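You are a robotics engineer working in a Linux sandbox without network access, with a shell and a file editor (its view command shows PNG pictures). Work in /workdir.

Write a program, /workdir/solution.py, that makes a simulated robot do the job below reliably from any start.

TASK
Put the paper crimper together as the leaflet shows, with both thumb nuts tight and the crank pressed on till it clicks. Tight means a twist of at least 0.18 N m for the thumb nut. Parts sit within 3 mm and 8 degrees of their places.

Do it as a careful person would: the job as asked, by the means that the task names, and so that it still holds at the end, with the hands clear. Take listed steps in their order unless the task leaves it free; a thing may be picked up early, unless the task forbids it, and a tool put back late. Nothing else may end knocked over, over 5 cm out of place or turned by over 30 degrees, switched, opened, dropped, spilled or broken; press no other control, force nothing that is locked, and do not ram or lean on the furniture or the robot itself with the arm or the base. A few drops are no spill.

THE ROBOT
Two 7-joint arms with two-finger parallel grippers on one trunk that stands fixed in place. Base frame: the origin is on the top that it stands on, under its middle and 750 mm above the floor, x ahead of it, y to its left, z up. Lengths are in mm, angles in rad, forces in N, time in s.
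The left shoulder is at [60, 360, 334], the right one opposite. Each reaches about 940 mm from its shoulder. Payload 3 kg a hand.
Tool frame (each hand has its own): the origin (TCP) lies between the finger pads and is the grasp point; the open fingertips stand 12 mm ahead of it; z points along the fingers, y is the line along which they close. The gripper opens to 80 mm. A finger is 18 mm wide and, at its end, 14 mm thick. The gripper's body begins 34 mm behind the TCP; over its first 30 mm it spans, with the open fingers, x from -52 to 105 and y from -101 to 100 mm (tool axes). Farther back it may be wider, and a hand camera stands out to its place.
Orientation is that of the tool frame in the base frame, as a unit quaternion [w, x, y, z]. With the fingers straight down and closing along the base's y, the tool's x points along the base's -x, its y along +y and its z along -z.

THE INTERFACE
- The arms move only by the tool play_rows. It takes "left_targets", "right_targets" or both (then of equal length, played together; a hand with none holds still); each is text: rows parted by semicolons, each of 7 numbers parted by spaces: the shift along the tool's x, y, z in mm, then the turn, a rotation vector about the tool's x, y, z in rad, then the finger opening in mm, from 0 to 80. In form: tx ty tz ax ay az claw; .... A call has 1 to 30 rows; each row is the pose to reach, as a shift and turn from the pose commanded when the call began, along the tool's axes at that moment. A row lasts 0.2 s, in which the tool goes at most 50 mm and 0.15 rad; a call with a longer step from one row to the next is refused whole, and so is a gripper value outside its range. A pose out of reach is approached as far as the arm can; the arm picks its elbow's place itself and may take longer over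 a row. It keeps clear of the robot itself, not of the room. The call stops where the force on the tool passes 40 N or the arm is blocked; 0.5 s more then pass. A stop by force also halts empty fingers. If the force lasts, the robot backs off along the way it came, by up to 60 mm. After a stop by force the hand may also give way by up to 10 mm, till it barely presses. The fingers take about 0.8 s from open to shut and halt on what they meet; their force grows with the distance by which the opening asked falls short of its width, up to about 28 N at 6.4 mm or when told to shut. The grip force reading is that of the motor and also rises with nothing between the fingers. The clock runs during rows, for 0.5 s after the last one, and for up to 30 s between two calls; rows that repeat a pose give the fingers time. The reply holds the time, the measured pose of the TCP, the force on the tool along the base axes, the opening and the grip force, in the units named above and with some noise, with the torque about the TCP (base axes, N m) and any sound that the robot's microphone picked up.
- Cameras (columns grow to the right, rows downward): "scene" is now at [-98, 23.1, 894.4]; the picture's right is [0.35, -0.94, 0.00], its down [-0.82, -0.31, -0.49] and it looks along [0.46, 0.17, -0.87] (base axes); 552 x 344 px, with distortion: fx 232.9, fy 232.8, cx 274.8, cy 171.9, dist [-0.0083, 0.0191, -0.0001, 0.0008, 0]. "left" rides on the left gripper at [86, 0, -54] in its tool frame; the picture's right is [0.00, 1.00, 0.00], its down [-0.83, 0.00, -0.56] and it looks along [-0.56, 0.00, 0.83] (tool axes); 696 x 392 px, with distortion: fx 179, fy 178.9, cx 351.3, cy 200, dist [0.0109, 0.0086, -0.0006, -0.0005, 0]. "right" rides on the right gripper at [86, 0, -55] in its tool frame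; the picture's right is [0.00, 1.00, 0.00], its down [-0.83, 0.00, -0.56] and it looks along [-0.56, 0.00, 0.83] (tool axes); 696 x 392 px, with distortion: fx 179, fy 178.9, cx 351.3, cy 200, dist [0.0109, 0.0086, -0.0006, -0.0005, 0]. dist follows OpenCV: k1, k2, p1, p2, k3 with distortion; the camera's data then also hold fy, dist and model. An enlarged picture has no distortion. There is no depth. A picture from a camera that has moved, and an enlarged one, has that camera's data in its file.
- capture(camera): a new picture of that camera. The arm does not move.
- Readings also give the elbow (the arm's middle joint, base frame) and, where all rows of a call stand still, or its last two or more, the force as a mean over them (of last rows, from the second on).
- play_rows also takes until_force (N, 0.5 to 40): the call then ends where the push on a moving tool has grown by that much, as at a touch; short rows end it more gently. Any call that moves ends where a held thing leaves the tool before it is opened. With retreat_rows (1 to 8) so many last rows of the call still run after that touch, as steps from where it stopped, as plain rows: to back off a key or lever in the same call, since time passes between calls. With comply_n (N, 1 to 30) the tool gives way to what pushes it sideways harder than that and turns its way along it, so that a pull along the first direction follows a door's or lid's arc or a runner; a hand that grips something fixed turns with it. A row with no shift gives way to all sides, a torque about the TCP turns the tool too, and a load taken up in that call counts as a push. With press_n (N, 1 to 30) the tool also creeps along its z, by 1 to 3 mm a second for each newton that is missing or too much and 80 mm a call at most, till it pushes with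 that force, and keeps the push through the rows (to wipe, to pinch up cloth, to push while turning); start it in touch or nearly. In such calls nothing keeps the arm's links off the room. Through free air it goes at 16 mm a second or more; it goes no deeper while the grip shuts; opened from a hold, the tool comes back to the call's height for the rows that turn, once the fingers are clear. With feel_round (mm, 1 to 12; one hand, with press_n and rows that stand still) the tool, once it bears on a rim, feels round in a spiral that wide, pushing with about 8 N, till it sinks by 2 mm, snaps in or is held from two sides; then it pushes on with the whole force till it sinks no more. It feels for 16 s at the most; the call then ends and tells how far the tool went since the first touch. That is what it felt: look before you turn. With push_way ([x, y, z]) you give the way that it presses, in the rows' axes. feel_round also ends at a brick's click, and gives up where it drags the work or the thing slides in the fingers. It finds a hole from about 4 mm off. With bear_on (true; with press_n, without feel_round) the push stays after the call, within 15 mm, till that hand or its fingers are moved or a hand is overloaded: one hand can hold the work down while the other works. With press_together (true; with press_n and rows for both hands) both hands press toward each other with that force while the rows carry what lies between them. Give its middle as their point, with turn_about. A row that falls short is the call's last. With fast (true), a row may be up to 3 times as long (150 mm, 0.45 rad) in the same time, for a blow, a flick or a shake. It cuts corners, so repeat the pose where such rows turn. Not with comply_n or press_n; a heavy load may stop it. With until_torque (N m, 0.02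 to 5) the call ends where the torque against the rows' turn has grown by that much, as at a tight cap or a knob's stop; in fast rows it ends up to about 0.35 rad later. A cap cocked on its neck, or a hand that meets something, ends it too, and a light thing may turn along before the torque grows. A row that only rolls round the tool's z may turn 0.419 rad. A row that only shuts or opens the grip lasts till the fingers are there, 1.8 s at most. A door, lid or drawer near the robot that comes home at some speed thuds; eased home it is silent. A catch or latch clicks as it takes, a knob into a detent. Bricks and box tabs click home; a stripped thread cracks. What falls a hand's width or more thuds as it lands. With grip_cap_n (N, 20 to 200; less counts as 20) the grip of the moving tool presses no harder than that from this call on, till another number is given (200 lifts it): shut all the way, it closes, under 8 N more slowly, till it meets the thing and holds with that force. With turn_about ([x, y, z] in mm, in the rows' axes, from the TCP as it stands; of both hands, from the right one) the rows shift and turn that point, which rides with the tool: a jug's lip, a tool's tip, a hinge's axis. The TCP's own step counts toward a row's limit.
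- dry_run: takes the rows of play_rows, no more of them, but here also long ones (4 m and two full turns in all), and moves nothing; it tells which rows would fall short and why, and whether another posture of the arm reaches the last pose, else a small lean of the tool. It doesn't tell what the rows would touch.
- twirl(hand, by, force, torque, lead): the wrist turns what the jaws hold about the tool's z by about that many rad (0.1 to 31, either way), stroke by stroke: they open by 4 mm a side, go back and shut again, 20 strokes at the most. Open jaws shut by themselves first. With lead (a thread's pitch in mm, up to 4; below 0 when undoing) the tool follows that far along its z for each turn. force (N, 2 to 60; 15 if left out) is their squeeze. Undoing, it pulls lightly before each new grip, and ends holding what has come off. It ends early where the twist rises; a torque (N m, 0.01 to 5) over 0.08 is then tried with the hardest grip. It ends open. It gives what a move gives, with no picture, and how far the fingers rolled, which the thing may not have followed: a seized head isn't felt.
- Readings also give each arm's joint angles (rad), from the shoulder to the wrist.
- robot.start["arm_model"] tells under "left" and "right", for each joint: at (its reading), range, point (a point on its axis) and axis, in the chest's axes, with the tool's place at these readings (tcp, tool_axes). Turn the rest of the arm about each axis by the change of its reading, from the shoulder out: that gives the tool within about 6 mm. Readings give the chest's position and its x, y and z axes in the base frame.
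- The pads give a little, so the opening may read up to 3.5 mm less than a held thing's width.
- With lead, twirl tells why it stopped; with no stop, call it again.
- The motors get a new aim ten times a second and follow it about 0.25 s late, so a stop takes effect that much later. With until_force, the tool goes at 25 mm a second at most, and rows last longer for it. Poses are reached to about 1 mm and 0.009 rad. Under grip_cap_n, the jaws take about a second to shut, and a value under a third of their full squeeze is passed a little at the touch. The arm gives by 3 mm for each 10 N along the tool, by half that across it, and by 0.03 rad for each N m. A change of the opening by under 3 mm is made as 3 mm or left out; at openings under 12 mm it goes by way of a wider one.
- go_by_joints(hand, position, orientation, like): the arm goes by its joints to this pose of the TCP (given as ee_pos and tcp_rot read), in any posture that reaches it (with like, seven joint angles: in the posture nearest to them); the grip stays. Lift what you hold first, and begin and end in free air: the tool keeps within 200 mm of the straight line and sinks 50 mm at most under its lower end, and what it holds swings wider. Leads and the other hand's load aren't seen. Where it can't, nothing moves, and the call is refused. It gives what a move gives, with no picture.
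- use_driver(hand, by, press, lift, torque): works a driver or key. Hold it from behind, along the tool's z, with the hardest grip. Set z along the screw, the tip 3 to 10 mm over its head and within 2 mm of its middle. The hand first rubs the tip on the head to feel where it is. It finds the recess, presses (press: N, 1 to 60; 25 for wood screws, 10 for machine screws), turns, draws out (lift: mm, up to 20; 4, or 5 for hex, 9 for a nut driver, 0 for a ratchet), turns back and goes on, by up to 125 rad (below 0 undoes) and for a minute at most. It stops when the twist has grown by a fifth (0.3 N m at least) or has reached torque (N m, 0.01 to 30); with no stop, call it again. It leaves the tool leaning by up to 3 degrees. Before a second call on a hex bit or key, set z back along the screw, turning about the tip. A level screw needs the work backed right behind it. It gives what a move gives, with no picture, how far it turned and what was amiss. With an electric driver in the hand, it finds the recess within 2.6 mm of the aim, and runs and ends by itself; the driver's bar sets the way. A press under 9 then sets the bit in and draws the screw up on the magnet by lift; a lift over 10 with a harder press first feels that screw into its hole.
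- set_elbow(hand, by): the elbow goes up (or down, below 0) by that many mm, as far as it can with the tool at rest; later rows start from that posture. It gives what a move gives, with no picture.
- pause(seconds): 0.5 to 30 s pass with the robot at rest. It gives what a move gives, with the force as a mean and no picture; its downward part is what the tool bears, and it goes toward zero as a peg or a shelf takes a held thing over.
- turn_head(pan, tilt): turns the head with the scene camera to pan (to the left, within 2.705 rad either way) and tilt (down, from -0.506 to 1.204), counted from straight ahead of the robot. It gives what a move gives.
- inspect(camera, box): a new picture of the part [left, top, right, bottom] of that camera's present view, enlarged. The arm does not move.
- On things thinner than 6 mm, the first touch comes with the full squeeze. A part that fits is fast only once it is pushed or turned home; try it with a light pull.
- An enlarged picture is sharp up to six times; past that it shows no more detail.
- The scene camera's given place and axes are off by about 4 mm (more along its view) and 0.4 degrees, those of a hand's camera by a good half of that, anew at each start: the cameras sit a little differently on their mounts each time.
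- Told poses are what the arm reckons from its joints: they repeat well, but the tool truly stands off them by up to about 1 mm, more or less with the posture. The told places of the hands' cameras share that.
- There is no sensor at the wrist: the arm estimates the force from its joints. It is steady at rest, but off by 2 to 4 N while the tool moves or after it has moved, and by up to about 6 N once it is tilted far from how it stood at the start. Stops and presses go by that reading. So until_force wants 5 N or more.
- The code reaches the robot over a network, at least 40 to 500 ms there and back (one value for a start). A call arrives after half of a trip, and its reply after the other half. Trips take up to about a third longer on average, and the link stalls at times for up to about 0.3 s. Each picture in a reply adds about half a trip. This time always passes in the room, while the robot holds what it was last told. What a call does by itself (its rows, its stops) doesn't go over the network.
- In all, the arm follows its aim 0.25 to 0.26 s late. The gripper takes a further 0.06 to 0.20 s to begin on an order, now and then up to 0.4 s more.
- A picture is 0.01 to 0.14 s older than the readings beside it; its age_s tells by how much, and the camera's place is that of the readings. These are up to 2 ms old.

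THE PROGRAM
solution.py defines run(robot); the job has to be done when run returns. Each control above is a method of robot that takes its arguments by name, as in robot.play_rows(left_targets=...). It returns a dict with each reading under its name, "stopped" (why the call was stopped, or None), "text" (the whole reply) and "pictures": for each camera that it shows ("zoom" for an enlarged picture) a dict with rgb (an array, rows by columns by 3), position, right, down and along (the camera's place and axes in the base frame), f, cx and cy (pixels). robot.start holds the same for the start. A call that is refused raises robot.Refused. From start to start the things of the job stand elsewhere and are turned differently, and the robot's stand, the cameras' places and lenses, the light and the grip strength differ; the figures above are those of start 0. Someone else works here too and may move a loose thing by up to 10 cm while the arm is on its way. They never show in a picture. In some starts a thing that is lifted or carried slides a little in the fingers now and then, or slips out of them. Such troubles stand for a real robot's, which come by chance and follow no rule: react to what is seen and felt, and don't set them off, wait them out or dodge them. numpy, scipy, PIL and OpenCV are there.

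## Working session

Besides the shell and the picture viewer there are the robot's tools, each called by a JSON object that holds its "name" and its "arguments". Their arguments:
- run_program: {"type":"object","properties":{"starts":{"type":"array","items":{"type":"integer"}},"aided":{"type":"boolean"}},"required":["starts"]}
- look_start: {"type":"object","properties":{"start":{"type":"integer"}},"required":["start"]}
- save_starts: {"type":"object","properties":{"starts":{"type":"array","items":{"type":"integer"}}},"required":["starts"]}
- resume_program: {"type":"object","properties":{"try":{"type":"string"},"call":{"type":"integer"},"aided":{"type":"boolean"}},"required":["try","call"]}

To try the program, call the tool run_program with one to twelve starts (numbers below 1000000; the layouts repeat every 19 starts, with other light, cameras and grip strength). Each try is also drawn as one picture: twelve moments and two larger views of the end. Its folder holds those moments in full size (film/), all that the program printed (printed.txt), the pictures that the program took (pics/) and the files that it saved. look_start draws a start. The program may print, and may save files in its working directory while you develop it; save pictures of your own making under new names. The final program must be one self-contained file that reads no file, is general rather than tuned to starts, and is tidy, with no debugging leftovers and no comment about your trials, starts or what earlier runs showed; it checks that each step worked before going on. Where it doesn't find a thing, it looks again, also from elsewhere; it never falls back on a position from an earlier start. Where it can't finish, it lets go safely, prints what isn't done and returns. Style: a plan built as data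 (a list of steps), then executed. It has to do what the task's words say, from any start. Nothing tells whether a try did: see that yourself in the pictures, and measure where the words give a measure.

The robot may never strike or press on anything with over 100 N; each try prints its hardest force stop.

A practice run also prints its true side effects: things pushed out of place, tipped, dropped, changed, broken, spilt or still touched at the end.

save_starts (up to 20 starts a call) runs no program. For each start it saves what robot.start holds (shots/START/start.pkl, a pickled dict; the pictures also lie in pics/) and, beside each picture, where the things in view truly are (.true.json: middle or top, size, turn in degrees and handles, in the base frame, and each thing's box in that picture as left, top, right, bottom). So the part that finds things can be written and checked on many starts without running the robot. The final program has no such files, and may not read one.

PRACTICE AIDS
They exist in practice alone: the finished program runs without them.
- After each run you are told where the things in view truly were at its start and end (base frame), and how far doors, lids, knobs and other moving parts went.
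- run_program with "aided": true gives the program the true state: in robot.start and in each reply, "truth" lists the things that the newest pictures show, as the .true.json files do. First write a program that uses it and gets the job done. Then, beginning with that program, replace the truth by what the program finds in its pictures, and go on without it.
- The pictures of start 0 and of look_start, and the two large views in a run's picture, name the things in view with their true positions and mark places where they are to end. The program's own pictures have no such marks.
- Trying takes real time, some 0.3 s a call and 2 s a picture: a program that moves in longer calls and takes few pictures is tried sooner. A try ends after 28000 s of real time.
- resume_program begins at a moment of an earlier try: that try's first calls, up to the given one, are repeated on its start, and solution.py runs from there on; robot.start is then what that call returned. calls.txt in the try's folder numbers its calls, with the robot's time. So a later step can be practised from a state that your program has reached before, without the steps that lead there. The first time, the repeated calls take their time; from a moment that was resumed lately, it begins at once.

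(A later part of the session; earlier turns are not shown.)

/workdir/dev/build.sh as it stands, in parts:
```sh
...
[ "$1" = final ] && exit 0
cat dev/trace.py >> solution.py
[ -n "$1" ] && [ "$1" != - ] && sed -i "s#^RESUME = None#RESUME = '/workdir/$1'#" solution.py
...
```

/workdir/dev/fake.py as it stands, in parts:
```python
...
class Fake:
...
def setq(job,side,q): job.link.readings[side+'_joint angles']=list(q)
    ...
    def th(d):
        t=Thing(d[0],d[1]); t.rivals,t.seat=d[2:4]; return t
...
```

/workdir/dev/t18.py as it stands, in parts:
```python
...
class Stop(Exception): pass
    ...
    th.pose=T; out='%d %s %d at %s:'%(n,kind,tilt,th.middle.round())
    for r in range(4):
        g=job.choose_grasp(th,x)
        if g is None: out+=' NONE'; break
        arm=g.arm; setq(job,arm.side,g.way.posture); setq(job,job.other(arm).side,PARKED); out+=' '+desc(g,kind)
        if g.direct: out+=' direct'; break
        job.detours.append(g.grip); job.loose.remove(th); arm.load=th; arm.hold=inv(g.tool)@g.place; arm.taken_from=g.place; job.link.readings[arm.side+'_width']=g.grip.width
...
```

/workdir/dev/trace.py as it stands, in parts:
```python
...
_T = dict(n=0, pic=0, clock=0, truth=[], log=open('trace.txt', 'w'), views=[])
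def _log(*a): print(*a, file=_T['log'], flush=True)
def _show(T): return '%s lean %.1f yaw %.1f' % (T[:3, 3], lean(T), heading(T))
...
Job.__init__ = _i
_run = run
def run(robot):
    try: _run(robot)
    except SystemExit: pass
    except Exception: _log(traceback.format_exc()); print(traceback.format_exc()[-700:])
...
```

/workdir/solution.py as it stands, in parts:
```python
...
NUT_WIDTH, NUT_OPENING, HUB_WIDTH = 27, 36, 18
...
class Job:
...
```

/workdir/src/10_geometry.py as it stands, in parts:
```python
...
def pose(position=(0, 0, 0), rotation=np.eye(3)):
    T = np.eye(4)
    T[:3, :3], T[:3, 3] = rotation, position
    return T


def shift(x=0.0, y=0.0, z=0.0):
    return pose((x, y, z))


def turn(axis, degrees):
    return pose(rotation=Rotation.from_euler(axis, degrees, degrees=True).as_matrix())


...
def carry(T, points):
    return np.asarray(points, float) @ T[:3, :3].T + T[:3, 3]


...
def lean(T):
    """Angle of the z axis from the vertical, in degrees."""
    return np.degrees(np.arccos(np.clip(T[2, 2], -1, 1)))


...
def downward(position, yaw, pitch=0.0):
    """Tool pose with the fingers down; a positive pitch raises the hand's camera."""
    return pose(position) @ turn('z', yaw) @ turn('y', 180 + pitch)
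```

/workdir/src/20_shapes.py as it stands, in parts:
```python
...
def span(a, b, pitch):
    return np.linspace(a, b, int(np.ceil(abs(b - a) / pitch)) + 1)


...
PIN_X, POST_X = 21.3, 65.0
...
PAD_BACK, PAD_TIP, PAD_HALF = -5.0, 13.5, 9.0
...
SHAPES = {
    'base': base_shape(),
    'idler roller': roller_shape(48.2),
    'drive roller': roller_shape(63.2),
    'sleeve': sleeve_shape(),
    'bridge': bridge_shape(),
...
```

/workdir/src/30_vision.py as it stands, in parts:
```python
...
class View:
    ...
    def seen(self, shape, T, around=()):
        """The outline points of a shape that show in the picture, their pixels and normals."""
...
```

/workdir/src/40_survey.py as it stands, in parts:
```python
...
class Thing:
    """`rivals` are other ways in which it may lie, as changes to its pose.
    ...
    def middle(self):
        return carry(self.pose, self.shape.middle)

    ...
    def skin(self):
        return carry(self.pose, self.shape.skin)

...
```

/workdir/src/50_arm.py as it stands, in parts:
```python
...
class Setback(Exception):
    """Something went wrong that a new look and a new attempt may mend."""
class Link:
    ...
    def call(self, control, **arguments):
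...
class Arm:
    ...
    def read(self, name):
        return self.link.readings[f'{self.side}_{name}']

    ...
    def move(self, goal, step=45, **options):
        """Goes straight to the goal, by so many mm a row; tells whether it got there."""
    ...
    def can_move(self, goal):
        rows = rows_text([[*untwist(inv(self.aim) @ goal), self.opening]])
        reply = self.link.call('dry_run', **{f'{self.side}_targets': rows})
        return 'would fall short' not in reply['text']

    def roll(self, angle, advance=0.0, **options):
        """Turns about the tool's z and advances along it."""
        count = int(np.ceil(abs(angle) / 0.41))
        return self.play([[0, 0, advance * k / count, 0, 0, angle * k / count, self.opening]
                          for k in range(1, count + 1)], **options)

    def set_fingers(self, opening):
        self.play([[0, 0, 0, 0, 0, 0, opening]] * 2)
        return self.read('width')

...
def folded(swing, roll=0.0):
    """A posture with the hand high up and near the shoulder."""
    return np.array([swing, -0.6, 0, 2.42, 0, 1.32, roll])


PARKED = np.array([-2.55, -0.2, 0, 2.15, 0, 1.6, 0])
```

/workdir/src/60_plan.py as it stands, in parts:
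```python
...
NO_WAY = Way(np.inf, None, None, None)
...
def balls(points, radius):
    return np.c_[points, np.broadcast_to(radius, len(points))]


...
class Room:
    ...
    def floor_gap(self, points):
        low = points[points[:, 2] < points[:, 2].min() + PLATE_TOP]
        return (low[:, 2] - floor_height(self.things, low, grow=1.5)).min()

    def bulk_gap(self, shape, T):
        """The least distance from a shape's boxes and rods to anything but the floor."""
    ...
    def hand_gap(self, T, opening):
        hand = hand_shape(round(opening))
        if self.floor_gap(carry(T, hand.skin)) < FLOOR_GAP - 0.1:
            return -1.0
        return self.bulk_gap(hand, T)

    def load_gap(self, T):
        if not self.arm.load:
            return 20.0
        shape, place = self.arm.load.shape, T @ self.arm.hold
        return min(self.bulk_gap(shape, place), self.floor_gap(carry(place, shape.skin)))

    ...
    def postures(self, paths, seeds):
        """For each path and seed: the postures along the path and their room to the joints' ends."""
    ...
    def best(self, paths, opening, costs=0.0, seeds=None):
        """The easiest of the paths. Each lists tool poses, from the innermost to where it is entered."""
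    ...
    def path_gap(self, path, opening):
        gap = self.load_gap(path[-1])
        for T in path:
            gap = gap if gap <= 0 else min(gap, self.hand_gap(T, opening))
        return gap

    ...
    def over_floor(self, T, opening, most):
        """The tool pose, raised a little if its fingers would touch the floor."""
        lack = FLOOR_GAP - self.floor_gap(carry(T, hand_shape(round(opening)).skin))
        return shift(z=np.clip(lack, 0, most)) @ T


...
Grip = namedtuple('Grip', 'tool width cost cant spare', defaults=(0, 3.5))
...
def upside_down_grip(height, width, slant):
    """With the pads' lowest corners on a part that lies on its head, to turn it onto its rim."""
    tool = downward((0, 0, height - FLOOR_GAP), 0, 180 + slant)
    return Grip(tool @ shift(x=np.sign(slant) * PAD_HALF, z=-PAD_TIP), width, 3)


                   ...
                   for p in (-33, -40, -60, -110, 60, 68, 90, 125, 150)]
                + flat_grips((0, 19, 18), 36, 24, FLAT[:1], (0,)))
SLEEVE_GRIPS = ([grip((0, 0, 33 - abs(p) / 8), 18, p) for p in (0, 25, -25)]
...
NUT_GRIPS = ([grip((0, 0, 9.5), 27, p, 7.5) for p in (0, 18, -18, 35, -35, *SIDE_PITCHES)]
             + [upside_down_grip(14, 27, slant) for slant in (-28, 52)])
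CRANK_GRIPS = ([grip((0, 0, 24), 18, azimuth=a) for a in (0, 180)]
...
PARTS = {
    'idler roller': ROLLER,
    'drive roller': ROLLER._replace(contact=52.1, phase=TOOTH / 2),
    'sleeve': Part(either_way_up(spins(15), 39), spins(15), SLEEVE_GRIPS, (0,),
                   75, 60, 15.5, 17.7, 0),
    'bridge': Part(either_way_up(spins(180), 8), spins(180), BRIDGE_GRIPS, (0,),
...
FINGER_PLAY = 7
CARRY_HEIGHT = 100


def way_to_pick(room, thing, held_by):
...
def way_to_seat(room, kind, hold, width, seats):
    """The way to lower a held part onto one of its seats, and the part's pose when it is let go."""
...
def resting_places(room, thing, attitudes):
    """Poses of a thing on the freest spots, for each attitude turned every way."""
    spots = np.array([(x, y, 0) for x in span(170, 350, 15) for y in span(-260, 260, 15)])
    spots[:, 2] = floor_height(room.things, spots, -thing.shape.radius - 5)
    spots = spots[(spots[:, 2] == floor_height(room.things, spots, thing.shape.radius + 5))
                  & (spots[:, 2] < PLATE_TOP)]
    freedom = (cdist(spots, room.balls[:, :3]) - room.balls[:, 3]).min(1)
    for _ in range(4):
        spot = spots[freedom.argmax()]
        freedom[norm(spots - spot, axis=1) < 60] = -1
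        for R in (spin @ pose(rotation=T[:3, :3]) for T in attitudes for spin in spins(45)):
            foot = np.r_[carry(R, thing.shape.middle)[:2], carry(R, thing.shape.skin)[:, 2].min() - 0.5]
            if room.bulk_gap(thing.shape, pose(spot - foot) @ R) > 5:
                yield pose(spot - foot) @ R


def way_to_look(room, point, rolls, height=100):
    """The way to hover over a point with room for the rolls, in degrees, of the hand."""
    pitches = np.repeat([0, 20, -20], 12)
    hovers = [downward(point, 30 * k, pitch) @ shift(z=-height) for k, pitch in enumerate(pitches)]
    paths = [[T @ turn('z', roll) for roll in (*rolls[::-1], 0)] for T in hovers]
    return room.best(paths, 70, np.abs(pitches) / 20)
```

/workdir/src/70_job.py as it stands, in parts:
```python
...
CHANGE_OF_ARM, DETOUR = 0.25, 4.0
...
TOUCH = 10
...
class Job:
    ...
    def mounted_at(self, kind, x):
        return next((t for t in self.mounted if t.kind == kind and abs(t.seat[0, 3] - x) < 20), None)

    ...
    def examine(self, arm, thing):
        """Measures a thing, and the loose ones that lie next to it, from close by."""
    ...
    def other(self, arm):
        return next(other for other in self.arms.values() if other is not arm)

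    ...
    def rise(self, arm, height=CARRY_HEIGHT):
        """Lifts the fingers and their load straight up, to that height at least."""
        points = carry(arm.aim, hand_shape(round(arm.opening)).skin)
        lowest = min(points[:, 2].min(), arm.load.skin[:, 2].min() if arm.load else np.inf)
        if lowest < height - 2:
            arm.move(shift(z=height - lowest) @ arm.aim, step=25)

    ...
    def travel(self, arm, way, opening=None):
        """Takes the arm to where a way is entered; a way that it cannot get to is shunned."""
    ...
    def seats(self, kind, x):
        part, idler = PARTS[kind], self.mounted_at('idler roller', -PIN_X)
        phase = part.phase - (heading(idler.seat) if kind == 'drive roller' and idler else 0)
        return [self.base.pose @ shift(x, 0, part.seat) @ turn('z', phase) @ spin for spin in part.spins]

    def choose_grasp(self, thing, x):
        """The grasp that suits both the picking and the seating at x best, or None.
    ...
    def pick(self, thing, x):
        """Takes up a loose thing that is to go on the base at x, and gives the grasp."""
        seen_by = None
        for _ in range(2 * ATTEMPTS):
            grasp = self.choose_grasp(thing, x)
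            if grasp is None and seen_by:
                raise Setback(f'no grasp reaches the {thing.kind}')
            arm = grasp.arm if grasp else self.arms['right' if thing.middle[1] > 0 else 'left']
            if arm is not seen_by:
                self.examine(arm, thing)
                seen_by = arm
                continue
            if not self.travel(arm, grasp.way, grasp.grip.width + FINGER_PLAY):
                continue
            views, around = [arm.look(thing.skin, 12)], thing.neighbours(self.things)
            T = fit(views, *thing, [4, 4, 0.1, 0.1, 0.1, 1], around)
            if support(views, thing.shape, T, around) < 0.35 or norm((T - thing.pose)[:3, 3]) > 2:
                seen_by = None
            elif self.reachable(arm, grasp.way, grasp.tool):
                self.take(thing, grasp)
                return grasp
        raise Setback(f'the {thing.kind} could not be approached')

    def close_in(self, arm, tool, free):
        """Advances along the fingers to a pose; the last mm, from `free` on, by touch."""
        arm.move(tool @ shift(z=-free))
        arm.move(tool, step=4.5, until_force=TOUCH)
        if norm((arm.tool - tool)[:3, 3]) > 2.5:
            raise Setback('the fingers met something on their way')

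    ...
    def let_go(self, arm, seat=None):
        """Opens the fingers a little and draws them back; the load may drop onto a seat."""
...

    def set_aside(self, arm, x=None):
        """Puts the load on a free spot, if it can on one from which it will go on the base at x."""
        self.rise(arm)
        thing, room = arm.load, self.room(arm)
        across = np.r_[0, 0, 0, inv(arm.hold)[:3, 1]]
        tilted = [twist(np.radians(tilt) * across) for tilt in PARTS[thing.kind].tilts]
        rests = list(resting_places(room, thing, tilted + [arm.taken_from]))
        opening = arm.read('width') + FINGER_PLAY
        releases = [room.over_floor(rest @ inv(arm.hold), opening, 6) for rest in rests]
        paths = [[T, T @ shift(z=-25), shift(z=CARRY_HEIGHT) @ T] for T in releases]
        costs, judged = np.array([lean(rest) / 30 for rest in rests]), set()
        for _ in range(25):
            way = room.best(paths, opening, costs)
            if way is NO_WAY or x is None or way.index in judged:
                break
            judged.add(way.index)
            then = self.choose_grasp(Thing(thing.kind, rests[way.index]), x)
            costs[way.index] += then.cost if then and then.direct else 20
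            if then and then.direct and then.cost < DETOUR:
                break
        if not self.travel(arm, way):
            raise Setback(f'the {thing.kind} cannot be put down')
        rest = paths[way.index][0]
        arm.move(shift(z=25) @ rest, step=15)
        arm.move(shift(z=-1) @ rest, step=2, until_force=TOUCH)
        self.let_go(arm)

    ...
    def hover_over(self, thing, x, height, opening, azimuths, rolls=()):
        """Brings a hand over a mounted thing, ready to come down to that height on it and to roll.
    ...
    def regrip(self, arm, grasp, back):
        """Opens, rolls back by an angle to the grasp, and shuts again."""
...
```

```bash
cd /workdir && sed -i 's/flat_grips((0, 19, 18), 36, 24/flat_grips((0, -19, 18), 36, 24/' src/60_plan.py && python3 - <<'E'
p='dev/t18.py'; s=open(p).read()
s=s.replace("if g is None: out+=' NONE'; break","if g is None: out+=' NONE'+why(job,th); break")
s=s.replace("rng=np","""def why(job,th):
    o=' z%s'%th.pose[:3,2]
    if len(sys.argv)<4: return o
    for arm in job.arms.values():
      room=job.room(arm,but=th)
      for i,g in enumerate(PARTS[th.kind].grips):
            op=g.width+FINGER_PLAY
            gs=[th.pose@T@g.tool for T in PARTS[th.kind].turns]; gs=[room.over_floor(T@turn('x',g.cant),op,g.spare) for T in gs if T[2,2]<-.5 and abs(T[2,1])<.3]
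            if not gs: continue
            paths=np.array([[T, shift(z=35) @ T, shift(z=CARRY_HEIGHT) @ T, T @ shift(z=-35), T @ shift(z=-95)] for T in gs])
            gaps=np.array([[room.hand_gap(T,op) for T in p] for p in paths])
            out = paths[0, 0, :3, 3] - arm.chain.points[0]; swing = np.arctan2(out[1], out[0]) * arm.chain.axes[0, 2]
            qs,rooms=room.postures(paths,[[swing, 0, 0, 2.2, t, 1, r] for t in (0, -1.5, 1.5) for r in (-2.6, -0.8, 1)])
            b=(gaps.min(1)-100*(rooms.max(1)<.1)).argmax()
            if gaps[b].min()>0 or rooms[b].max()>0.1: o+='\\n      %s%d %s gap %s room %.2f limb %.0f'%(arm.side[0],i,gs[b][:3,2],gaps[b].round().astype(int),rooms[b].max(),min(map(room.limb_gap,qs[b,rooms[b].argmax()])))
    return o
rng=np""")
s=s.replace("        if g.direct:","        if len(sys.argv)>3: break\n        if g.direct:")
open(p,'w').write(s)
E
(python3 dev/t18.py 1 3 w > /tmp/a1.txt 2>&1 &  python3 dev/t18.py 2 3 w > /tmp/a2.txt 2>&1; wait; cat /tmp/a1.txt /tmp/a2.txt | grep -E "NONE|^  " | cut -c1-200)
```

```text
8 thumb nut 180 at [ 365. -144.   13.]: NONE z[-0.  0. -1.]
      l11 [ 0.37  0.28 -0.88] gap [ 0 20 20 20 20] room 0.79 limb -94
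      l12 [ 0.73  0.3  -0.62] gap [-7  9 20  6 20] room 2.41 limb -19
      r11 [ 0.37  0.28 -0.88] gap [ 0 20 20 20 20] room 0.54 limb 28
      r12 [ 0.11  0.78 -0.62] gap [-5  7 20 -3 20] room 0.68 limb 15 1s
8 idler roller 149 at [175. 285.  22.]: NONE z[-0.42  0.29 -0.86]
      l26 [-0.81  0.3  -0.51] gap [-1 -1 20 -1 -1] room 0.75 limb 18
      r21 [ 0.52 -0.36 -0.78] gap [ -68  -66  -67  -89 -105] room 1.80 limb -134
      r25 [ 0.48  0.1  -0.87] gap [-79 -80 -79 -74 -77] room 0.69 limb -84
      r26 [-0.81  0.3  -0.51] gap [-1 -1 20 -1 -1] room 1.68 limb 18 0s
10 idler roller 90 at [192. 320.  29.]: NONE z[-0.06  1.    0.  ]
      l22 [ 0.03 -0.5  -0.87] gap [-68 -68 -68 -68 -67] room 0.12 limb 90
      l27 [-0.78 -0.05 -0.62] gap [12 17 17 20 20] room 0.53 limb -22
      l28 [-0.77 -0.05 -0.63] gap [ 9  9  9 20 20] room 0.43 limb -10
      r21 [-0.02  0.34 -0.94] gap [-48 -47 -48 -37 -20] room 2.08 limb -42
      r24 [ 0.  0. -1.] gap [-59 -59 -59 -59 -59] room 0.98 limb -19
      r25 [-0.04  0.57 -0.82] gap [-38 -38 -38 -20   7] room 1.20 limb 33
      r26 [-0.05  0.86 -0.5 ] gap [-21 -21 -21 -11   2] room 0.40 limb -0
      r27 [-0.78 -0.05 -0.62] gap [12 17 17 20 20] room 1.11 limb -22
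      r28 [-0.77 -0.05 -0.63] gap [ 9  9  9 20 20] room 1.29 limb -10
      r29 [-0.59 -0.04 -0.8 ] gap [-10 -10 -10  10  20] room 1.80 limb 46 1s
5 drive roller 127 at [205. 176.  28.]: NONE z[-0.63 -0.49 -0.6 ]
      l23 [ 0.68  0.53 -0.52] gap [ -1  16  20  -1 -17] room 0.38 limb -92
      l25 [ 0.03  0.02 -1.  ] gap [-1 16 20 16 20] room 0.12 limb 87
      r21 [ 0.23  0.18 -0.96] gap [-1 14 20 16 20] room 2.05 limb 43
      r23 [ 0.68  0.53 -0.52] gap [ -1  16  20  -1 -17] room 0.13 limb -92
      r24 [ 0.47  0.37 -0.8 ] gap [-1 13 20 16  4] room 0.59 limb -105
      r25 [ 0.03  0.02 -1.  ] gap [-1 16 20 16 20] room 2.41 limb 2
      r26 [-0.31 -0.24 -0.92] gap [-3 13 20 10 20] room 2.63 limb 49 0s
17 idler roller 149 at [184. 380.  22.]: NONE z[ 0.33 -0.39 -0.86]
      l24 [-0.56  0.65 -0.52] gap [-1 -1 -9 -1 -1] room 0.20 limb -42
      r21 [-0.67  0.15 -0.73] gap [-11 -12 -12   9  20] room 1.16 limb 23
      r24 [-0.56  0.65 -0.52] gap [-1 -1 -9 -1 -1] room 1.85 limb -14
      r25 [-0.49  0.03 -0.87] gap [-16   2   2  -2  20] room 1.40 limb 24
      r26 [ 0.01 -0.01 -1.  ] gap [-52 -52 -52 -53 -54] room 1.67 limb -41 0s
6 drive roller 90 at [204. 346.  29.]: NONE z[ 0.98 -0.22  0.  ]
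      l15 [-0.76  0.31 -0.57] gap [-6 18 20 -5 20] room 0.67 limb -17
      l16 [-0.79  0.14 -0.6 ] gap [-5 16 20 -7 20] room 0.61 limb -20
      l17 [-0.71  0.47 -0.53] gap [-1 19 20  3 20] room 0.83 limb -55
      l18 [-0.82  0.18 -0.54] gap [-7 14 20 -6 20] room 0.71 limb -33
      l19 [-0.75  0.17 -0.64] gap [-5 12 11 -7 20] room 0.41 limb 3
      r15 [-0.76  0.31 -0.57] gap [-6 18 20 -5 20] room 1.68 limb -17
      r16 [-0.79  0.14 -0.6 ] gap [-5 16 20 -7 20] room 1.43 limb -20
      r17 [-0.71  0.47 -0.53] gap [-1 19 20  3 20] room 1.85 limb -7
      r18 [-0.82  0.18 -0.54] gap [-7 14 20 -6 20] room 1.42 limb -33
      r19 [-0.75  0.17 -0.64] gap [-5 12 11 -7 20] room 1.57 limb 3
      r20 [-0.49  0.11 -0.87] gap [-25 -25 -25  -7  20] room 1.62 limb 11
      r21 [ 0.33 -0.08 -0.94] gap [ -92  -91  -93 -103 -113] room 0.76 limb -121
      r22 [-0.49  0.11 -0.87] gap [-6 12 20  3 20] room 1.85 limb 37
      r23 [-0.37  0.08 -0.93] gap [-3 13 15  8 20] room 1.92 limb 26
      r24 [-0. -0. -1.] gap [-9 -9 -9 -9 -9] room 1.99 limb -16
      r25 [ 0.56 -0.13 -0.82] gap [-60 -61 -61 -80 -98] room 1.75 limb -135
      r26 [ 0.84 -0.19 -0.5 ] gap [ -73  -75  -74  -96 -109] room 1.16 limb -124
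      r27 [ 0.17  0.76 -0.62] gap [-65 -65 -64 -48  -7] room 0.44 limb 22
      r28 [-0.   -0.01 -1.  ] gap [-67 -67 -67 -67 -67] room 1.28 limb -23
      r29 [-0.06 -0.25 -0.97] gap [-67 -67 -67 -64 -53] room 1.06 limb -27 1s
15 idler roller 90 at [194. 371.  23.]: NONE z[ 0.42 -0.91  0.  ]
      l15 [-0.46  0.68 -0.57] gap [-13 -14 -14  12  20] room 0.13 limb 21
      l16 [-0.6   0.6  -0.53] gap [-1  3  3  8 20] room 0.42 limb 36
      l27 [-0.71 -0.33 -0.62] gap [-1 20 20 20 20] room 0.47 limb 26
      l28 [-0.72 -0.33 -0.61] gap [-1 20 20 -1 20] room 0.54 limb 16
      l29 [-0.59 -0.27 -0.76] gap [20 20 20 20 20] room -1.00 limb 88
      r15 [-0.46  0.68 -0.57] gap [-13 -14 -14  12  20] room 1.43 limb 21
      r16 [-0.6   0.6  -0.53] gap [-1  3  3  8 20] room 1.28 limb 36
      r17 [-0.29  0.74 -0.6 ] gap [-30 -29 -29  -5   8] room 1.68 limb 8
      r18 [-0.35  0.76 -0.54] gap [-22 -22 -22   4  16] room 1.95 limb 5
      r19 [-0.32  0.7  -0.64] gap [-27 -27 -27  -1  20] room 1.69 limb 19
      r20 [-0.21  0.45 -0.87] gap [-41 -40 -41 -25   0] room 0.63 limb -41
      r22 [-0.21  0.45 -0.87] gap [-41 -40 -41 -25   4] room 2.03 limb -3
      r23 [-0.16  0.34 -0.93] gap [-46 -46 -47 -35 -13] room 2.02 limb 1
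      r24 [-0. -0. -1.] gap [-60 -60 -60 -60 -60] room 1.79 limb -23
      r27 [ 0.  0. -1.] gap [-19 -19 -19 -19 -19] room 1.78 limb -30
      r28 [-0.01 -0.01 -1.  ] gap [-11 -11 -11 -10 -10] room 1.72 limb -25
      r29 [-0.24 -0.11 -0.97] gap [-5 -5 -5  4 19] room 1.43 limb -5 1s
16 idler roller 149 at [194. 423.  22.]: NONE z[-0.51 -0.06 -0.86]
      l26 [-0.8  -0.31 -0.51] gap [-1 -1 20 -1 -1] room 0.90 limb -54
      r21 [ 0.63  0.07 -0.78] gap [-54 -54 -54 -67 -95] room 1.20 limb -121
      r24 [ 0.85  0.1  -0.52] gap [  -1   -1  -84   -1 -108] room 0.25 limb -111
      r25 [ 0.4   0.05 -0.91] gap [-84 -83 -84 -84 -84] room 0.99 limb -122
      r26 [-0.08  0.21 -0.97] gap [ -1 -59 -58 -59 -59] room 1.53 limb -28 0s
11 drive roller 127 at [248. 240.  28.]: NONE z[ 0.71  0.37 -0.6 ]
      l23 [-0.76 -0.39 -0.52] gap [ -1  -1  20  -1 -16] room 0.98 limb -33
      l24 [-0.53 -0.28 -0.8 ] gap [-9 17 20 12 20] room 0.28 limb 54
      r21 [-0.26 -0.13 -0.96] gap [ 0 20 20 18 20] room 2.38 limb 50
      r24 [-0.53 -0.28 -0.8 ] gap [-9 17 20 12 20] room 1.74 limb 54
      r25 [-0.03 -0.02 -1.  ] gap [-3 19 20 19 20] room 2.33 limb 68
      r26 [ 0.35  0.18 -0.92] gap [-4  8  7  2 -3] room 2.39 limb 36 0s
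```

```bash
cd /workdir && python3 - <<'E'
p='src/60_plan.py'; s=open(p).read()
s=s.replace('''def way_to_look(''','''def shoves(room, thing):
    """Paths on which the shut fingers push a thing along, each with the thing's pose after it."""
    foot = thing.skin[:, 2].min()
    tip = [*thing.middle[:2], 0.6 * foot + 0.4 * thing.middle[2] + 3]
    for bearing, yaw, pitch in product(range(0, 360, 30), range(0, 360, 90), (0, 30, -30)):
        along = carry(turn('z', bearing), [1, 0, 0])
        at = downward(tip, bearing + yaw, pitch) @ shift(z=-PAD_TIP)
        starts = (pose(-back * along) @ at for back in span(20, 70, 5))
        start = next((T for T in starts if room.hand_gap(T, 0) > 2), None)
        if start is not None:
            yield ([*(pose(way * along) @ start for way in span(SHOVE + 4, 0, 20)),
                    shift(z=35) @ start, shift(z=CARRY_HEIGHT) @ start],
                   [pose(way * along) @ thing.pose for way in span(10, SHOVE, 10)])


def way_to_look(''')
s=s.replace("CARRY_HEIGHT = 100\n","CARRY_HEIGHT = 100\nSHOVE = 50\n")
open(p,'w').write(s)

p='src/70_job.py'; s=open(p).read()
old=s[s.index("        costs, judged = np.array([lean(rest)"):s.index("        if not self.travel(arm, way):\n            raise Setback(f'the {thing.kind} cannot be put down')")]
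s=s.replace(old,"""        way = self.most_promising(room, paths, opening, thing.kind, rests, x)
""")
s=s.replace('''    def set_aside(self, arm, x=None):''','''    def most_promising(self, room, paths, opening, kind, places, x):
        """The way among the paths that leaves a part at the best place for going on the base at x."""
        costs, judged = np.array([lean(T) / 30 for T in places]), set()
        for _ in range(25):
            way = room.best(paths, opening, costs)
            if way is NO_WAY or x is None or way.index in judged:
                break
            judged.add(way.index)
            then = self.choose_grasp(Thing(kind, places[way.index]), x)
            costs[way.index] += then.cost if then else 30
            if then and then.direct and then.cost < DETOUR:
                break
        return way

    def nudge(self, arm, thing, x):
        """Pushes a thing that no grasp reaches to a freer place."""
        room = self.room(arm, but=thing)
        free = [(path, places[-1]) for path, places in shoves(self.room(arm), thing)
                if all(room.fits(thing.shape, T) for T in places)]
        if not free:
            raise Setback(f'no grasp reaches the {thing.kind}')
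        paths, places = zip(*free)
        self.loose.remove(thing)
        way = self.most_promising(room, paths, 0, thing.kind, places, x)
        self.loose.append(thing)
        if self.travel(arm, way, 0):
            end, *_, start, _, _ = paths[way.index]
            if arm.move(start, step=4.5, until_force=TOUCH):
                arm.move(end, step=4, until_force=TOUCH)
                thing.pose = places[way.index]
                arm.move(pose(0.1 * (start - end)[:3, 3]) @ arm.aim)
            self.rise(arm)

    def set_aside(self, arm, x=None):''')
s=s.replace('''            if grasp is None and seen_by:
                raise Setback(f'no grasp reaches the {thing.kind}')
            arm = grasp.arm if grasp else self.arms['right' if thing.middle[1] > 0 else 'left']
            if arm is not seen_by:
                self.examine(arm, thing)
                seen_by = arm
                continue
''','''            arm = grasp.arm if grasp else self.arms['right' if thing.middle[1] > 0 else 'left']
            if arm is not seen_by:
                self.examine(arm, thing)
                seen_by = arm
                continue
            if grasp is None:
                self.nudge(arm, thing, x)
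                seen_by = None
                continue
''')
open(p,'w').write(s)
p='src/60_plan.py'; s=open(p).read()
s=s.replace('''    def load_gap(self, T):''','''    def fits(self, shape, T):
        """Whether a thing could lie there, if only just."""
        return self.bulk_gap(shape, T) > -1 and self.floor_gap(carry(T, shape.skin)) > -3

    def load_gap(self, T):''')
open(p,'w').write(s)
p='dev/t18.py'; s=open(p).read()
s=s.replace("        if g is None: out+=' NONE'+why(job,th); break","""        if g is None:
            arm=job.arms['right' if th.middle[1]>0 else 'left']; setq(job,arm.side,folded(-.6)); setq(job,job.other(arm).side,PARKED)
            def tr(arm,way,o=None): raise Stop(way)
            job.travel=tr; mp=job.most_promising; got=[]
            job.most_promising=lambda *a: got.append(a[4]) or mp(*a)
            try: job.nudge(arm,th,x)
            except Stop as e: w=e.args[0]
            except Setback: w=NO_WAY
            del job.most_promising
            if w is NO_WAY: out+=' NONE'+why(job,th); break
            th.pose=got[0][w.index]; out+=' nudge->%s'%th.middle.round(); continue""")
s=s.replace("for r in range(4)","for r in range(5)")
open(p,'w').write(s)
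E
(python3 dev/t18.py 1 3 > /tmp/a1.txt 2>&1 &  python3 dev/t18.py 2 3 > /tmp/a2.txt 2>&1; wait; cat /tmp/a1.txt /tmp/a2.txt | sort -k2,4 | cut -c1-280)
```

```text
11 drive roller 127 at [248. 240.  28.]: NONE z[ 0.71  0.37 -0.6 ] 2s
14 drive roller 127 at [129.  96.  22.]: r g24 pitch -37 k10.5 ->[170.  97.  24.] lean 90; r g15 pitch 52 k1.5 direct 5s
17 drive roller 127 at [297. 284.  28.]: r g26 pitch 23 k8.9 ->[185.  52.  24.] lean 90; r g22 pitch -30 k6.6 ->[ 230. -260.   32.] lean 0; l g0 pitch -0 k0.6 direct 10s
5 drive roller 127 at [205. 176.  28.]: nudge->[162. 151.  28.] r g26 pitch 23 k8.9 ->[230. 186.  28.] lean 127; r g21 pitch 17 k8.6 ->[230. 186.  30.] lean 90; l g15 pitch 52 k2.4 direct 21s
5 drive roller 127 at [229. 202.  28.]: r g26 pitch 23 k8.9 ->[170.  37.  22.] lean 127; r g25 pitch -2 k8.6 ->[170.  37.  24.] lean 90; r g15 pitch 52 k3.7 direct 17s
5 drive roller 127 at [236. 191.  28.]: r g26 pitch 23 k10.1 ->[170.  37.  22.] lean 127; r g25 pitch -2 k8.6 ->[170.  37.  24.] lean 90; r g15 pitch 52 k3.7 direct 17s
0 drive roller 90 at [118. 162.  23.]: l g15 pitch 52 k3.1 direct 1s
13 drive roller 90 at [264. 132.  29.]: r g27 pitch 0 k7.7 ->[170.  37.  24.] lean 90; l g16 pitch 52 k3.2 direct 9s
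16 drive roller 90 at [356. 442.  23.]: l g27 pitch 51 k9.7 ->[185.  52.  24.] lean 90; r g15 pitch 52 k4.0 direct 3s
5 drive roller 90 at [245. 182.  29.]: r g27 pitch 0 k7.6 ->[170.  37.  24.] lean 90; l g16 pitch 52 k3.4 direct 8s
6 drive roller 90 at [204. 346.  29.]: NONE z[ 0.98 -0.22  0.  ] 2s
8 drive roller 90 at [287. 189.  29.]: l g17 pitch 52 k4.4 direct 1s
14 idler roller 149 at [245. 360.  22.]: r g26 pitch 1 k9.0 ->[185.  -7.  24.] lean 90; l g15 pitch 52 k2.9 direct 3s
14 idler roller 149 at [269. 423.  22.]: r g21 pitch 40 k8.8 ->[170.  52.  24.] lean 90; l g18 pitch 57 k3.5 direct 7s
16 idler roller 149 at [194. 423.  22.]: NONE z[-0.51 -0.06 -0.86] 1s
17 idler roller 149 at [184. 380.  22.]: NONE z[ 0.33 -0.39 -0.86] 2s
18 idler roller 149 at [284. 247.  28.]: r g26 pitch -2 k8.8 ->[185. -37.  24.] lean 90; l g15 pitch 52 k2.9 direct 2s
8 idler roller 149 at [175. 285.  22.]: nudge->[218. 310.  22.] nudge->[218. 360.  22.] nudge->[193. 316.  22.] nudge->[193. 266.  22.] nudge->[193. 216.  22.] 10s
10 idler roller 90 at [192. 320.  29.]: NONE z[-0.06  1.    0.  ] 2s
13 idler roller 90 at [204. 210.  29.]: r g27 pitch 0 k7.6 ->[350. -22.  24.] lean 90; r g29 pitch 11 k7.9 ->[350. -22.  24.] lean 90; r g28 pitch -1 k8.1 ->[350. -22.  24.] lean 90; r g27 pitch 0 k8.5 ->[350. -22.  24.] lean 90; r g29 pitch 11 k8.9 ->[170.  -7.  24.] lean 90; 43
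13 idler roller 90 at [242. 253.  29.]: r g27 pitch 0 k7.6 ->[170.  -7.  24.] lean 90; l g15 pitch 52 k4.9 direct 9s
15 idler roller 90 at [194. 371.  23.]: NONE z[ 0.42 -0.91  0.  ] 2s
3 idler roller 90 at [309. 365.  23.]: r g27 pitch 26 k8.0 ->[200.  52.  24.] lean 90; r g19 pitch 50 k3.4 direct 13s
6 idler roller 90 at [194. 444.  23.]: l g29 pitch -41 k10.2 ->[ 215. -260.   24.] lean 90; l g27 pitch -26 k7.6 ->[ 215. -260.   24.] lean 90; l g22 pitch -30 k5.9 ->[ 215. -260.   25.] lean 0; l g3 pitch 18 k1.1 direct 13s
11 thumb nut 180 at [ 298. -177.   13.]: l g11 pitch -28 k10.2 ->[170.  37.   9.] lean 180; l g11 pitch -28 k10.1 ->[170.  37.   9.] lean 180; l g12 pitch 52 k11.0 ->[ 185. -230.   17.] lean 98; l g7 pitch -8 k3.4 direct 5s
12 thumb nut 180 at [ 246. -156.   13.]: l g11 pitch -28 k9.5 ->[185.  37.  16.] lean 98; r g9 pitch 38 k3.8 direct 4s
15 thumb nut 180 at [ 396. -320.    7.]: r g11 pitch -28 k10.6 ->[185.  -7.  16.] lean 98; l g9 pitch 38 k2.9 direct 2s
2 thumb nut 180 at [ 250. -137.   13.]: l g11 pitch -28 k11.0 ->[185.  22.  16.] lean 98; r g9 pitch 38 k3.2 direct 2s
6 thumb nut 180 at [ 320. -163.   13.]: r g11 pitch -28 k10.9 ->[ 335. -260.   21.] lean 98; r g8 pitch 53 k3.6 direct 2s
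8 thumb nut 180 at [ 365. -144.   13.]: NONE z[-0.  0. -1.] 1s
17 thumb nut 90 at [ 410. -249.   14.]: r g4 pitch 55 k2.0 direct 0s
18 thumb nut 90 at [ 359. -242.   20.]: l g5 pitch -25 k2.3 direct 1s
4 thumb nut 90 at [ 292. -290.   14.]: l g6 pitch -12 k2.4 direct 1s
8 thumb nut 90 at [ 319. -150.   20.]: l g5 pitch -25 k2.7 direct 1s
9 thumb nut 90 at [ 328. -308.   14.]: r g7 pitch 0 k4.8 direct 1s
9 thumb nut 90 at [ 389. -293.   14.]: r g4 pitch 55 k1.5 direct 0s
```

```bash
cd /workdir && python3 - <<'E'
p='dev/t18.py'; s=open(p).read()
s=s.replace("    if len(sys.argv)<4: return o\n","""    for arm in job.arms.values():
        room=job.room(arm,but=th); S=list(shoves(job.room(arm),th)); F=[p for p,pl in S if all(room.fits(th.shape,T) for T in pl)]
        G=[p for p in F if room.path_gap(np.array(p),0)>.7]
        o+=' %s shoves %d free %d clear %d'%(arm.side[0],len(S),len(F),len(G))+(' cost %.1f'%room.best(G,0).cost if G else '')
    if len(sys.argv)<5: return o
""")
open(p,'w').write(s)
E
(python3 dev/t18.py 1 3 w > /tmp/a1.txt 2>&1 &  python3 dev/t18.py 2 3 w > /tmp/a2.txt 2>&1; wait; cat /tmp/a1.txt /tmp/a2.txt | grep -E "NONE|^  " | cut -c1-200)
```

```text
8 thumb nut 180 at [ 365. -144.   13.]: NONE z[-0.  0. -1.] l shoves 27 free 16 clear 0 r shoves 27 free 16 clear 0 4s
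10 idler roller 90 at [192. 320.  29.]: NONE z[-0.06  1.    0.  ] l shoves 27 free 0 clear 0 r shoves 27 free 0 clear 0 7s
17 idler roller 149 at [184. 380.  22.]: NONE z[ 0.33 -0.39 -0.86] l shoves 15 free 2 clear 1 cost inf r shoves 15 free 2 clear 1 cost inf 5s
6 drive roller 90 at [204. 346.  29.]: NONE z[ 0.98 -0.22  0.  ] l shoves 21 free 2 clear 0 r shoves 21 free 2 clear 0 7s
15 idler roller 90 at [194. 371.  23.]: NONE z[ 0.42 -0.91  0.  ] l shoves 30 free 7 clear 2 cost inf r shoves 30 free 7 clear 2 cost inf 5s
16 idler roller 149 at [194. 423.  22.]: NONE z[-0.51 -0.06 -0.86] l shoves 46 free 10 clear 3 cost inf r shoves 46 free 10 clear 3 cost inf 5s
11 drive roller 127 at [248. 240.  28.]: NONE z[ 0.71  0.37 -0.6 ] l shoves 13 free 0 clear 0 r shoves 13 free 0 clear 0 7s
```

```bash
cd /workdir && python3 - <<'E'
p='src/60_plan.py'; s=open(p).read()
old=s[s.index("def shoves("):s.index("def way_to_look(")]
s=s.replace(old,'''def shoves(room, thing):
    """Paths on which the shut fingers push a thing along, each with the poses that it passes."""
    tip = [*thing.middle[:2], (thing.skin[:, 2].min() + thing.middle[2]) / 2 + 3]
    for bearing, yaw, pitch in product(range(0, 360, 30), range(0, 360, 45), (0, -25, 25, 45)):
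        along = carry(turn('z', bearing), [1, 0, 0])
        at = room.over_floor(downward(tip, bearing + yaw, pitch) @ shift(z=-PAD_TIP), 0, 10)
        starts = (pose(-back * along) @ at for back in span(22, 62, 5))
        start = next((T for T in starts if room.hand_gap(T, 0) > 1.5), None)
        for length in (20, 50) if start is not None else ():
            yield ([*(pose(way * along) @ start for way in span(length + 4, 0, 20)[[0, 1]]), start,
                    shift(z=35) @ start, shift(z=CARRY_HEIGHT) @ start],
                   [pose(way * along) @ thing.pose for way in span(10, length, 10)])


''')
s=s.replace("SHOVE = 50\n","")
s=s.replace("""            yield ([*(pose(way * along) @ start for way in span(length + 4, 0, 20)[[0, 1]]), start,
                    shift(z=35) @ start, shift(z=CARRY_HEIGHT) @ start],
""","""            stroke = [pose(share * (length + 4) * along) @ start for share in (1, 0.5, 0)]
            yield (stroke + [shift(z=35) @ start, shift(z=CARRY_HEIGHT) @ start],
""")
open(p,'w').write(s)
p='src/70_job.py'; s=open(p).read()
s=s.replace("end, *_, start, _, _ = paths[way.index]","end, _, start, *_ = paths[way.index]")
open(p,'w').write(s)
E
(python3 dev/t18.py 1 3 w > /tmp/a1.txt 2>&1 &  python3 dev/t18.py 2 3 w > /tmp/a2.txt 2>&1; wait; cat /tmp/a1.txt /tmp/a2.txt | grep -E "NONE|nudge|^  " | cut -c1-200)
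```

```text
8 thumb nut 180 at [ 365. -144.   13.]: nudge->[ 348. -154.   13.] nudge->[ 348. -104.   13.] nudge->[ 328. -104.   13.] NONE z[-0.  0. -1.] l shoves 174 free 46 clear 1 cost inf r shoves 174 free 46 
8 idler roller 149 at [175. 285.  22.]: nudge->[175. 305.  22.] nudge->[165. 287.  22.] nudge->[147. 277.  22.] NONE z[-0.42  0.29 -0.86] l shoves 98 free 0 clear 0 r shoves 98 free 0 clear 0 25s
10 idler roller 90 at [192. 320.  29.]: nudge->[182. 337.  29.] NONE z[-0.06  1.    0.  ] l shoves 76 free 1 clear 0 r shoves 76 free 1 clear 0 21s
5 drive roller 127 at [205. 176.  28.]: nudge->[222. 186.  28.] nudge->[205. 196.  28.] nudge->[248. 221.  28.] r g25 pitch -2 k9.5 105s
17 idler roller 149 at [184. 380.  22.]: NONE z[ 0.33 -0.39 -0.86] l shoves 74 free 10 clear 3 cost inf r shoves 74 free 10 clear 3 cost inf 12s
6 drive roller 90 at [204. 346.  29.]: NONE z[ 0.98 -0.22  0.  ] l shoves 90 free 0 clear 0 r shoves 90 free 0 clear 0 17s
15 idler roller 90 at [194. 371.  23.]: nudge->[194. 421.  23.] l g29 pitch -41 k10.4 6s
16 idler roller 149 at [194. 423.  22.]: NONE z[-0.51 -0.06 -0.86] l shoves 184 free 108 clear 54 cost 0.8 r shoves 184 free 108 clear 54 cost inf 12s
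11 drive roller 127 at [248. 240.  28.]: nudge->[265. 250.  28.] r g25 pitch -2 k10.3 10s
```

```bash
cd /workdir && python3 - <<'E'
p='src/60_plan.py'; s=open(p).read()
s=s.replace('''    def fits(self, shape, T):''','''    def crowding(self, points):
        """By how many mm things stand too near each point: low ones for fingers, tall ones for a hand."""
        every = np.vstack([self.balls, self.own_column])
        every = every[every[:, 2] - every[:, 3] < 150]
        wanted = every[:, 3] + np.where(every[:, 2] + every[:, 3] > 50, 110, 60)
        return (wanted - cdist(points[:, :2], every[:, :2])).max(1)

    def fits(self, shape, T):''')
s=s.replace("for slant in (-28, 52)])","for slant in (-28, 0, 52)])")
s=s.replace('''    freedom = (cdist(spots, room.balls[:, :3]) - room.balls[:, 3]).min(1)
    for _ in range(4):
        spot = spots[freedom.argmax()]
        freedom[norm(spots - spot, axis=1) < 60] = -1
''','''    crowding = room.crowding(spots)
    for _ in range(4):
        spot = spots[crowding.argmin()]
        crowding[norm(spots - spot, axis=1) < 60] = np.inf
''')
open(p,'w').write(s)
p='src/70_job.py'; s=open(p).read()
s=s.replace('''        costs, judged = np.array([lean(T) / 30 for T in places]), set()
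''','''        crowding = room.crowding(np.array([carry(T, SHAPES[kind].middle) for T in places]))
        costs, judged = np.array([lean(T) for T in places]) / 30 + crowding.clip(0) / 15, set()
''')
open(p,'w').write(s)
E
(python3 dev/t18.py 1 3 > /tmp/a1.txt 2>&1 &  python3 dev/t18.py 2 3 > /tmp/a2.txt 2>&1; wait; cat /tmp/a1.txt /tmp/a2.txt | sort -k2,4 | sed 's/ pitch / /g; s/  */ /g' | cut -c1-240)
```

```text
11 drive roller 127 at [248. 240. 28.]: nudge->[265. 250. 28.] r g25 -2 k10.3 ->[ 230. -260. 22.] lean 127; l g21 17 k9.0 ->[170. 111. 22.] lean 127; r g21 17 k9.9 ->[ 305. -156. 28.] lean 127; l g25 -2 k10.7 ->[ 305. -156. 28.] lean 127; 7
14 drive roller 127 at [129. 96. 22.]: r g24 -37 k10.5 ->[185. 37. 24.] lean 90; r g19 50 k3.9 direct 2s
17 drive roller 127 at [297. 284. 28.]: r g26 23 k8.9 ->[ 350. -260. 24.] lean 90; r g19 50 k5.3 direct 19s
5 drive roller 127 at [205. 176. 28.]: nudge->[248. 201. 28.] r g25 -2 k9.4 ->[245. 171. 30.] lean 90; l g17 52 k4.3 direct 56s
5 drive roller 127 at [229. 202. 28.]: r g26 23 k8.9 ->[170. -7. 22.] lean 127; r g25 -2 k9.2 ->[245. 171. 30.] lean 90; l g17 52 k4.3 direct 23s
5 drive roller 127 at [236. 191. 28.]: r g26 23 k10.1 ->[170. -7. 22.] lean 127; r g25 -2 k9.2 ->[245. 171. 30.] lean 90; l g17 52 k4.3 direct 21s
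0 drive roller 90 at [118. 162. 23.]: l g15 52 k3.1 direct 1s
13 drive roller 90 at [264. 132. 29.]: r g27 0 k7.7 ->[245. 186. 30.] lean 90; l g17 52 k4.8 direct 12s
16 drive roller 90 at [356. 442. 23.]: l g27 51 k9.7 ->[185. 67. 24.] lean 90; r g15 52 k3.2 direct 9s
5 drive roller 90 at [245. 182. 29.]: r g27 0 k7.6 ->[245. 171. 30.] lean 90; r g22 -30 k6.0 ->[170. -7. 28.] lean 90; r g15 52 k1.7 direct 16s
6 drive roller 90 at [204. 346. 29.]: NONE z[ 0.98 -0.22 0. ] l shoves 90 free 0 clear 0 r shoves 90 free 0 clear 0 17s
8 drive roller 90 at [287. 189. 29.]: l g17 52 k4.4 direct 1s
14 idler roller 149 at [245. 360. 22.]: r g26 1 k9.0 ->[200. -7. 25.] lean 90; r g19 50 k2.2 direct 9s
14 idler roller 149 at [269. 423. 22.]: r g21 40 k8.8 ->[170. -67. 24.] lean 90; r g18 57 k2.8 direct 13s
16 idler roller 149 at [194. 423. 22.]: NONE z[-0.51 -0.06 -0.86] l shoves 184 free 108 clear 54 cost 0.8 r shoves 184 free 108 clear 54 cost inf 11s
17 idler roller 149 at [184. 380. 22.]: NONE z[ 0.33 -0.39 -0.86] l shoves 74 free 10 clear 3 cost inf r shoves 74 free 10 clear 3 cost inf 11s
18 idler roller 149 at [284. 247. 28.]: r g26 -2 k8.8 ->[200. -7. 24.] lean 90; r g19 50 k3.1 direct 4s
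8 idler roller 149 at [175. 285. 22.]: nudge->[175. 305. 22.] nudge->[165. 287. 22.] nudge->[147. 277. 22.] NONE z[-0.42 0.29 -0.86] l shoves 98 free 0 clear 0 r shoves 98 free 0 clear 0 26s
10 idler roller 90 at [192. 320. 29.]: nudge->[182. 303. 29.] NONE z[-0.06 1. 0. ] l shoves 60 free 0 clear 0 r shoves 60 free 0 clear 0 22s
13 idler roller 90 at [204. 210. 29.]: r g27 0 k7.6 ->[170. -7. 24.] lean 90; r g29 11 k7.9 ->[ 320. -260. 30.] lean 90; r g15 52 k4.0 direct 16s
13 idler roller 90 at [242. 253. 29.]: r g27 0 k7.6 ->[170. -7. 24.] lean 90; l g15 52 k4.9 direct 6s
15 idler roller 90 at [194. 371. 23.]: nudge->[194. 421. 23.] l g29 -41 k10.4 ->[170. -67. 24.] lean 90; l g22 -30 k6.4 ->[185. 37. 25.] lean 0; r g0 -0 k0.5 direct 13s
3 idler roller 90 at [309. 365. 23.]: r g27 26 k8.0 ->[215. 7. 24.] lean 90; r g18 57 k3.4 direct 12s
6 idler roller 90 at [194. 444. 23.]: l g29 -41 k10.2 ->[ 230. -111. 30.] lean 90; l g27 -26 k7.7 ->[ 230. -111. 30.] lean 90; l g19 50 k3.3 direct 19s
11 thumb nut 180 at [ 298. -177. 13.]: l g12 -0 k9.4 ->[ 215. -230. 13.] lean 180; l g11 -28 k9.2 ->[ 215. -230. 21.] lean 98; l g13 -30 k9.1 ->[ 215. -230. 16.] lean 98; l g6 -20 k2.4 direct 31s
12 thumb nut 180 at [ 246. -156. 13.]: l g12 -0 k9.4 ->[170. -82. 7.] lean 180; r g13 52 k9.9 ->[185. -22. 16.] lean 98; r g6 -20 k3.1 direct 31s
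15 thumb nut 180 at [ 396. -320. 7.]: l g12 -0 k9.4 ->[ 275. -156. 13.] lean 180; l g11 -28 k9.2 ->[185. 37. 16.] lean 98; r g6 -20 k3.3 direct 29s
2 thumb nut 180 at [ 250. -137. 13.]: l g12 -0 k9.6 ->[ 185. -201. 13.] lean 180; l g11 -28 k9.2 ->[200. 22. 16.] lean 98; r g9 38 k3.3 direct 30s
6 thumb nut 180 at [ 320. -163. 13.]: l g12 -0 k9.4 ->[ 245. -260. 7.] lean 180; l g11 -28 k9.2 ->[ 245. -260. 7.] lean 180; l g12 -0 k10.0 ->[ 245. -260. 7.] lean 180; l g11 -28 k10.1 ->[ 305. -260. 7.] lean 180; l g13 52 k10.3 ->[ 245. -2
8 thumb nut 180 at [ 365. -144. 13.]: r g12 -0 k10.1 ->[170. 111. 7.] lean 180; r g11 -28 k9.3 ->[185. -82. 16.] lean 98; l g6 -20 k2.9 direct 28s
17 thumb nut 90 at [ 410. -249. 14.]: r g4 55 k2.0 direct 0s
18 thumb nut 90 at [ 359. -242. 20.]: l g5 -25 k2.3 direct 1s
4 thumb nut 90 at [ 292. -290. 14.]: l g6 -12 k2.4 direct 1s
8 thumb nut 90 at [ 319. -150. 20.]: l g5 -25 k2.7 direct 1s
9 thumb nut 90 at [ 328. -308. 14.]: r g7 0 k4.8 direct 1s
9 thumb nut 90 at [ 389. -293. 14.]: r g4 55 k1.5 direct 0s
```

```bash
cd /workdir && python3 - <<'E'
p='src/60_plan.py'; s=open(p).read()
s=s.replace("""    return Grip(tool @ shift(x=np.sign(slant) * PAD_HALF, z=-PAD_TIP), width, 3)""","""    return Grip(tool @ shift(x=np.sign(slant) * PAD_HALF, z=-PAD_TIP), width, 3 if slant else 5)""")
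open(p,'w').write(s)
p='dev/trace.py'; s=open(p).read()
s=s.replace("""_run = run
def run(robot):
    try: _run(robot)
""","""BREAKAWAY = False
def _breakaway(job):
    for x in (-POST_X, POST_X):
        nut = job.mounted_at('thumb nut', x)
        arm, grasp = job.hover_over(nut, x, 17, NUT_OPENING, range(0, 360, 15), (-20, -40))
        job.close_in(arm, grasp, 22); job.regrip(arm, grasp, 0); job.link.call('pause', seconds=0.5); idle = arm.twist_felt; seen = []
        for _ in range(14):
            arm.roll(-0.03); seen.append(round(idle - arm.twist_felt, 2))
        job.let_go(arm); _log(' BREAKAWAY', x, seen); print('breakaway', x, seen)
CHAOS = 0
_rng = np.random.default_rng()
_take = Job.take
def _tk(self, thing, grasp):
    _take(self, thing, grasp); arm = grasp.arm; key = ('drop', thing.kind)
    if _rng.random() < CHAOS and key not in _T:
        _T[key] = 1; pitch = _rng.choice([0, 0, 25, 40]); over = _rng.random() < 0.3
        if over:
            self.travel(arm, way_to_seat(self.room(arm), thing.kind, arm.hold, arm.read('width'), self.seats(thing.kind, _rng.choice([-POST_X, POST_X, PIN_X])))[0])
            arm.move(shift(*_rng.normal(0, 15, 2)) @ arm.aim)
        elif pitch and arm.can_move(arm.aim @ turn('y', pitch)): arm.move(arm.aim @ turn('y', pitch))
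        _log(' CHAOS drop', thing.kind, 'pitch', pitch, 'over base' * int(over), _show(thing.pose))
        arm.set_fingers(80); arm.set_fingers(0)
Job.take = _tk
_run = run
def run(robot):
    try:
        _run(robot)
        if BREAKAWAY: _breakaway(_T['job'])
""")
open(p,'w').write(s)
E
cat dev/all8.sh; sh dev/all8.sh 2>&1 | cut -c1-250 | tail -25
```

```text
export OMP_NUM_THREADS=1 OPENBLAS_NUM_THREADS=1; (timeout 550 python3 dev/t8.py 0 1 2 3 4 5 6 7 8 9 > /tmp/a.txt 2>&1 &  timeout 550 python3 dev/t8.py 10 11 12 13 14 15 16 17 18 > /tmp/b.txt 2>&1; wait); cat /tmp/a.txt /tmp/b.txt
0|idl r p-27|dri r p-18|sle r|thu r k0.9|cra l FLAT51 13s
1|sle l|thu l|cra l p78 knob 12s
2|sle r|sle l p78 s1.3 d14|thu l|cra l FLAT51 13s
3|sle l|bri r k0.9|thu r|cra r FLAT29 knob ->[200. -22.](1s) r p-60 knob 10s
4|sle r|thu l|cra l FLAT26 ->[170. -52.](3s) l p-60 knob k0.9 14s
5|sle l|thu l p-18 k0.9|cra l p65 s1.9 d10 8s
6|sle r|sle r|thu r k1.6|cra l p78 knob 9s
7|sle l|thu r|cra l p-60 knob 7s
8|idl r p-18|sle l|thu r|thu l p-18|cra l p-60 knob 7s
9|idl r p-18|sle r|sle l p78 d14|bri r c10|thu r p18|cra l FLAT51 15s
10|dri r p-18|sle r|thu r p35|cra l FLAT51 16s
11|sle r|sle l p78 d14|thu r k1.8 LOOK1.7|cra l FLAT51 19s
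12|sle l|thu r|thu l p-35|cra l p-45 knob 8s
13|idl r p-18|sle l FLAT39 k1.6 ->[ 230. -201.](7s) l p78 s1.3 d29|thu l|cra l p-45 knob 22s
14|sle r|sle r p-45 k1.4 d2|thu r k0.9|cra l p-45 knob 11s
15|sle l p-45 d14|thu r|cra l p-75 knob d4 15s
16|idl r k1.1|dri r p-18|sle r|sle r k0.8|thu l k1.5|thu l p-18|cra l p78 knob k0.8 11s
17|idl r p-27|sle l p25|thu r p18|thu l p-18|cra l p78 knob 13s
18|sle r|sle l p78 d5|thu l|cra l p78 knob 11s
```

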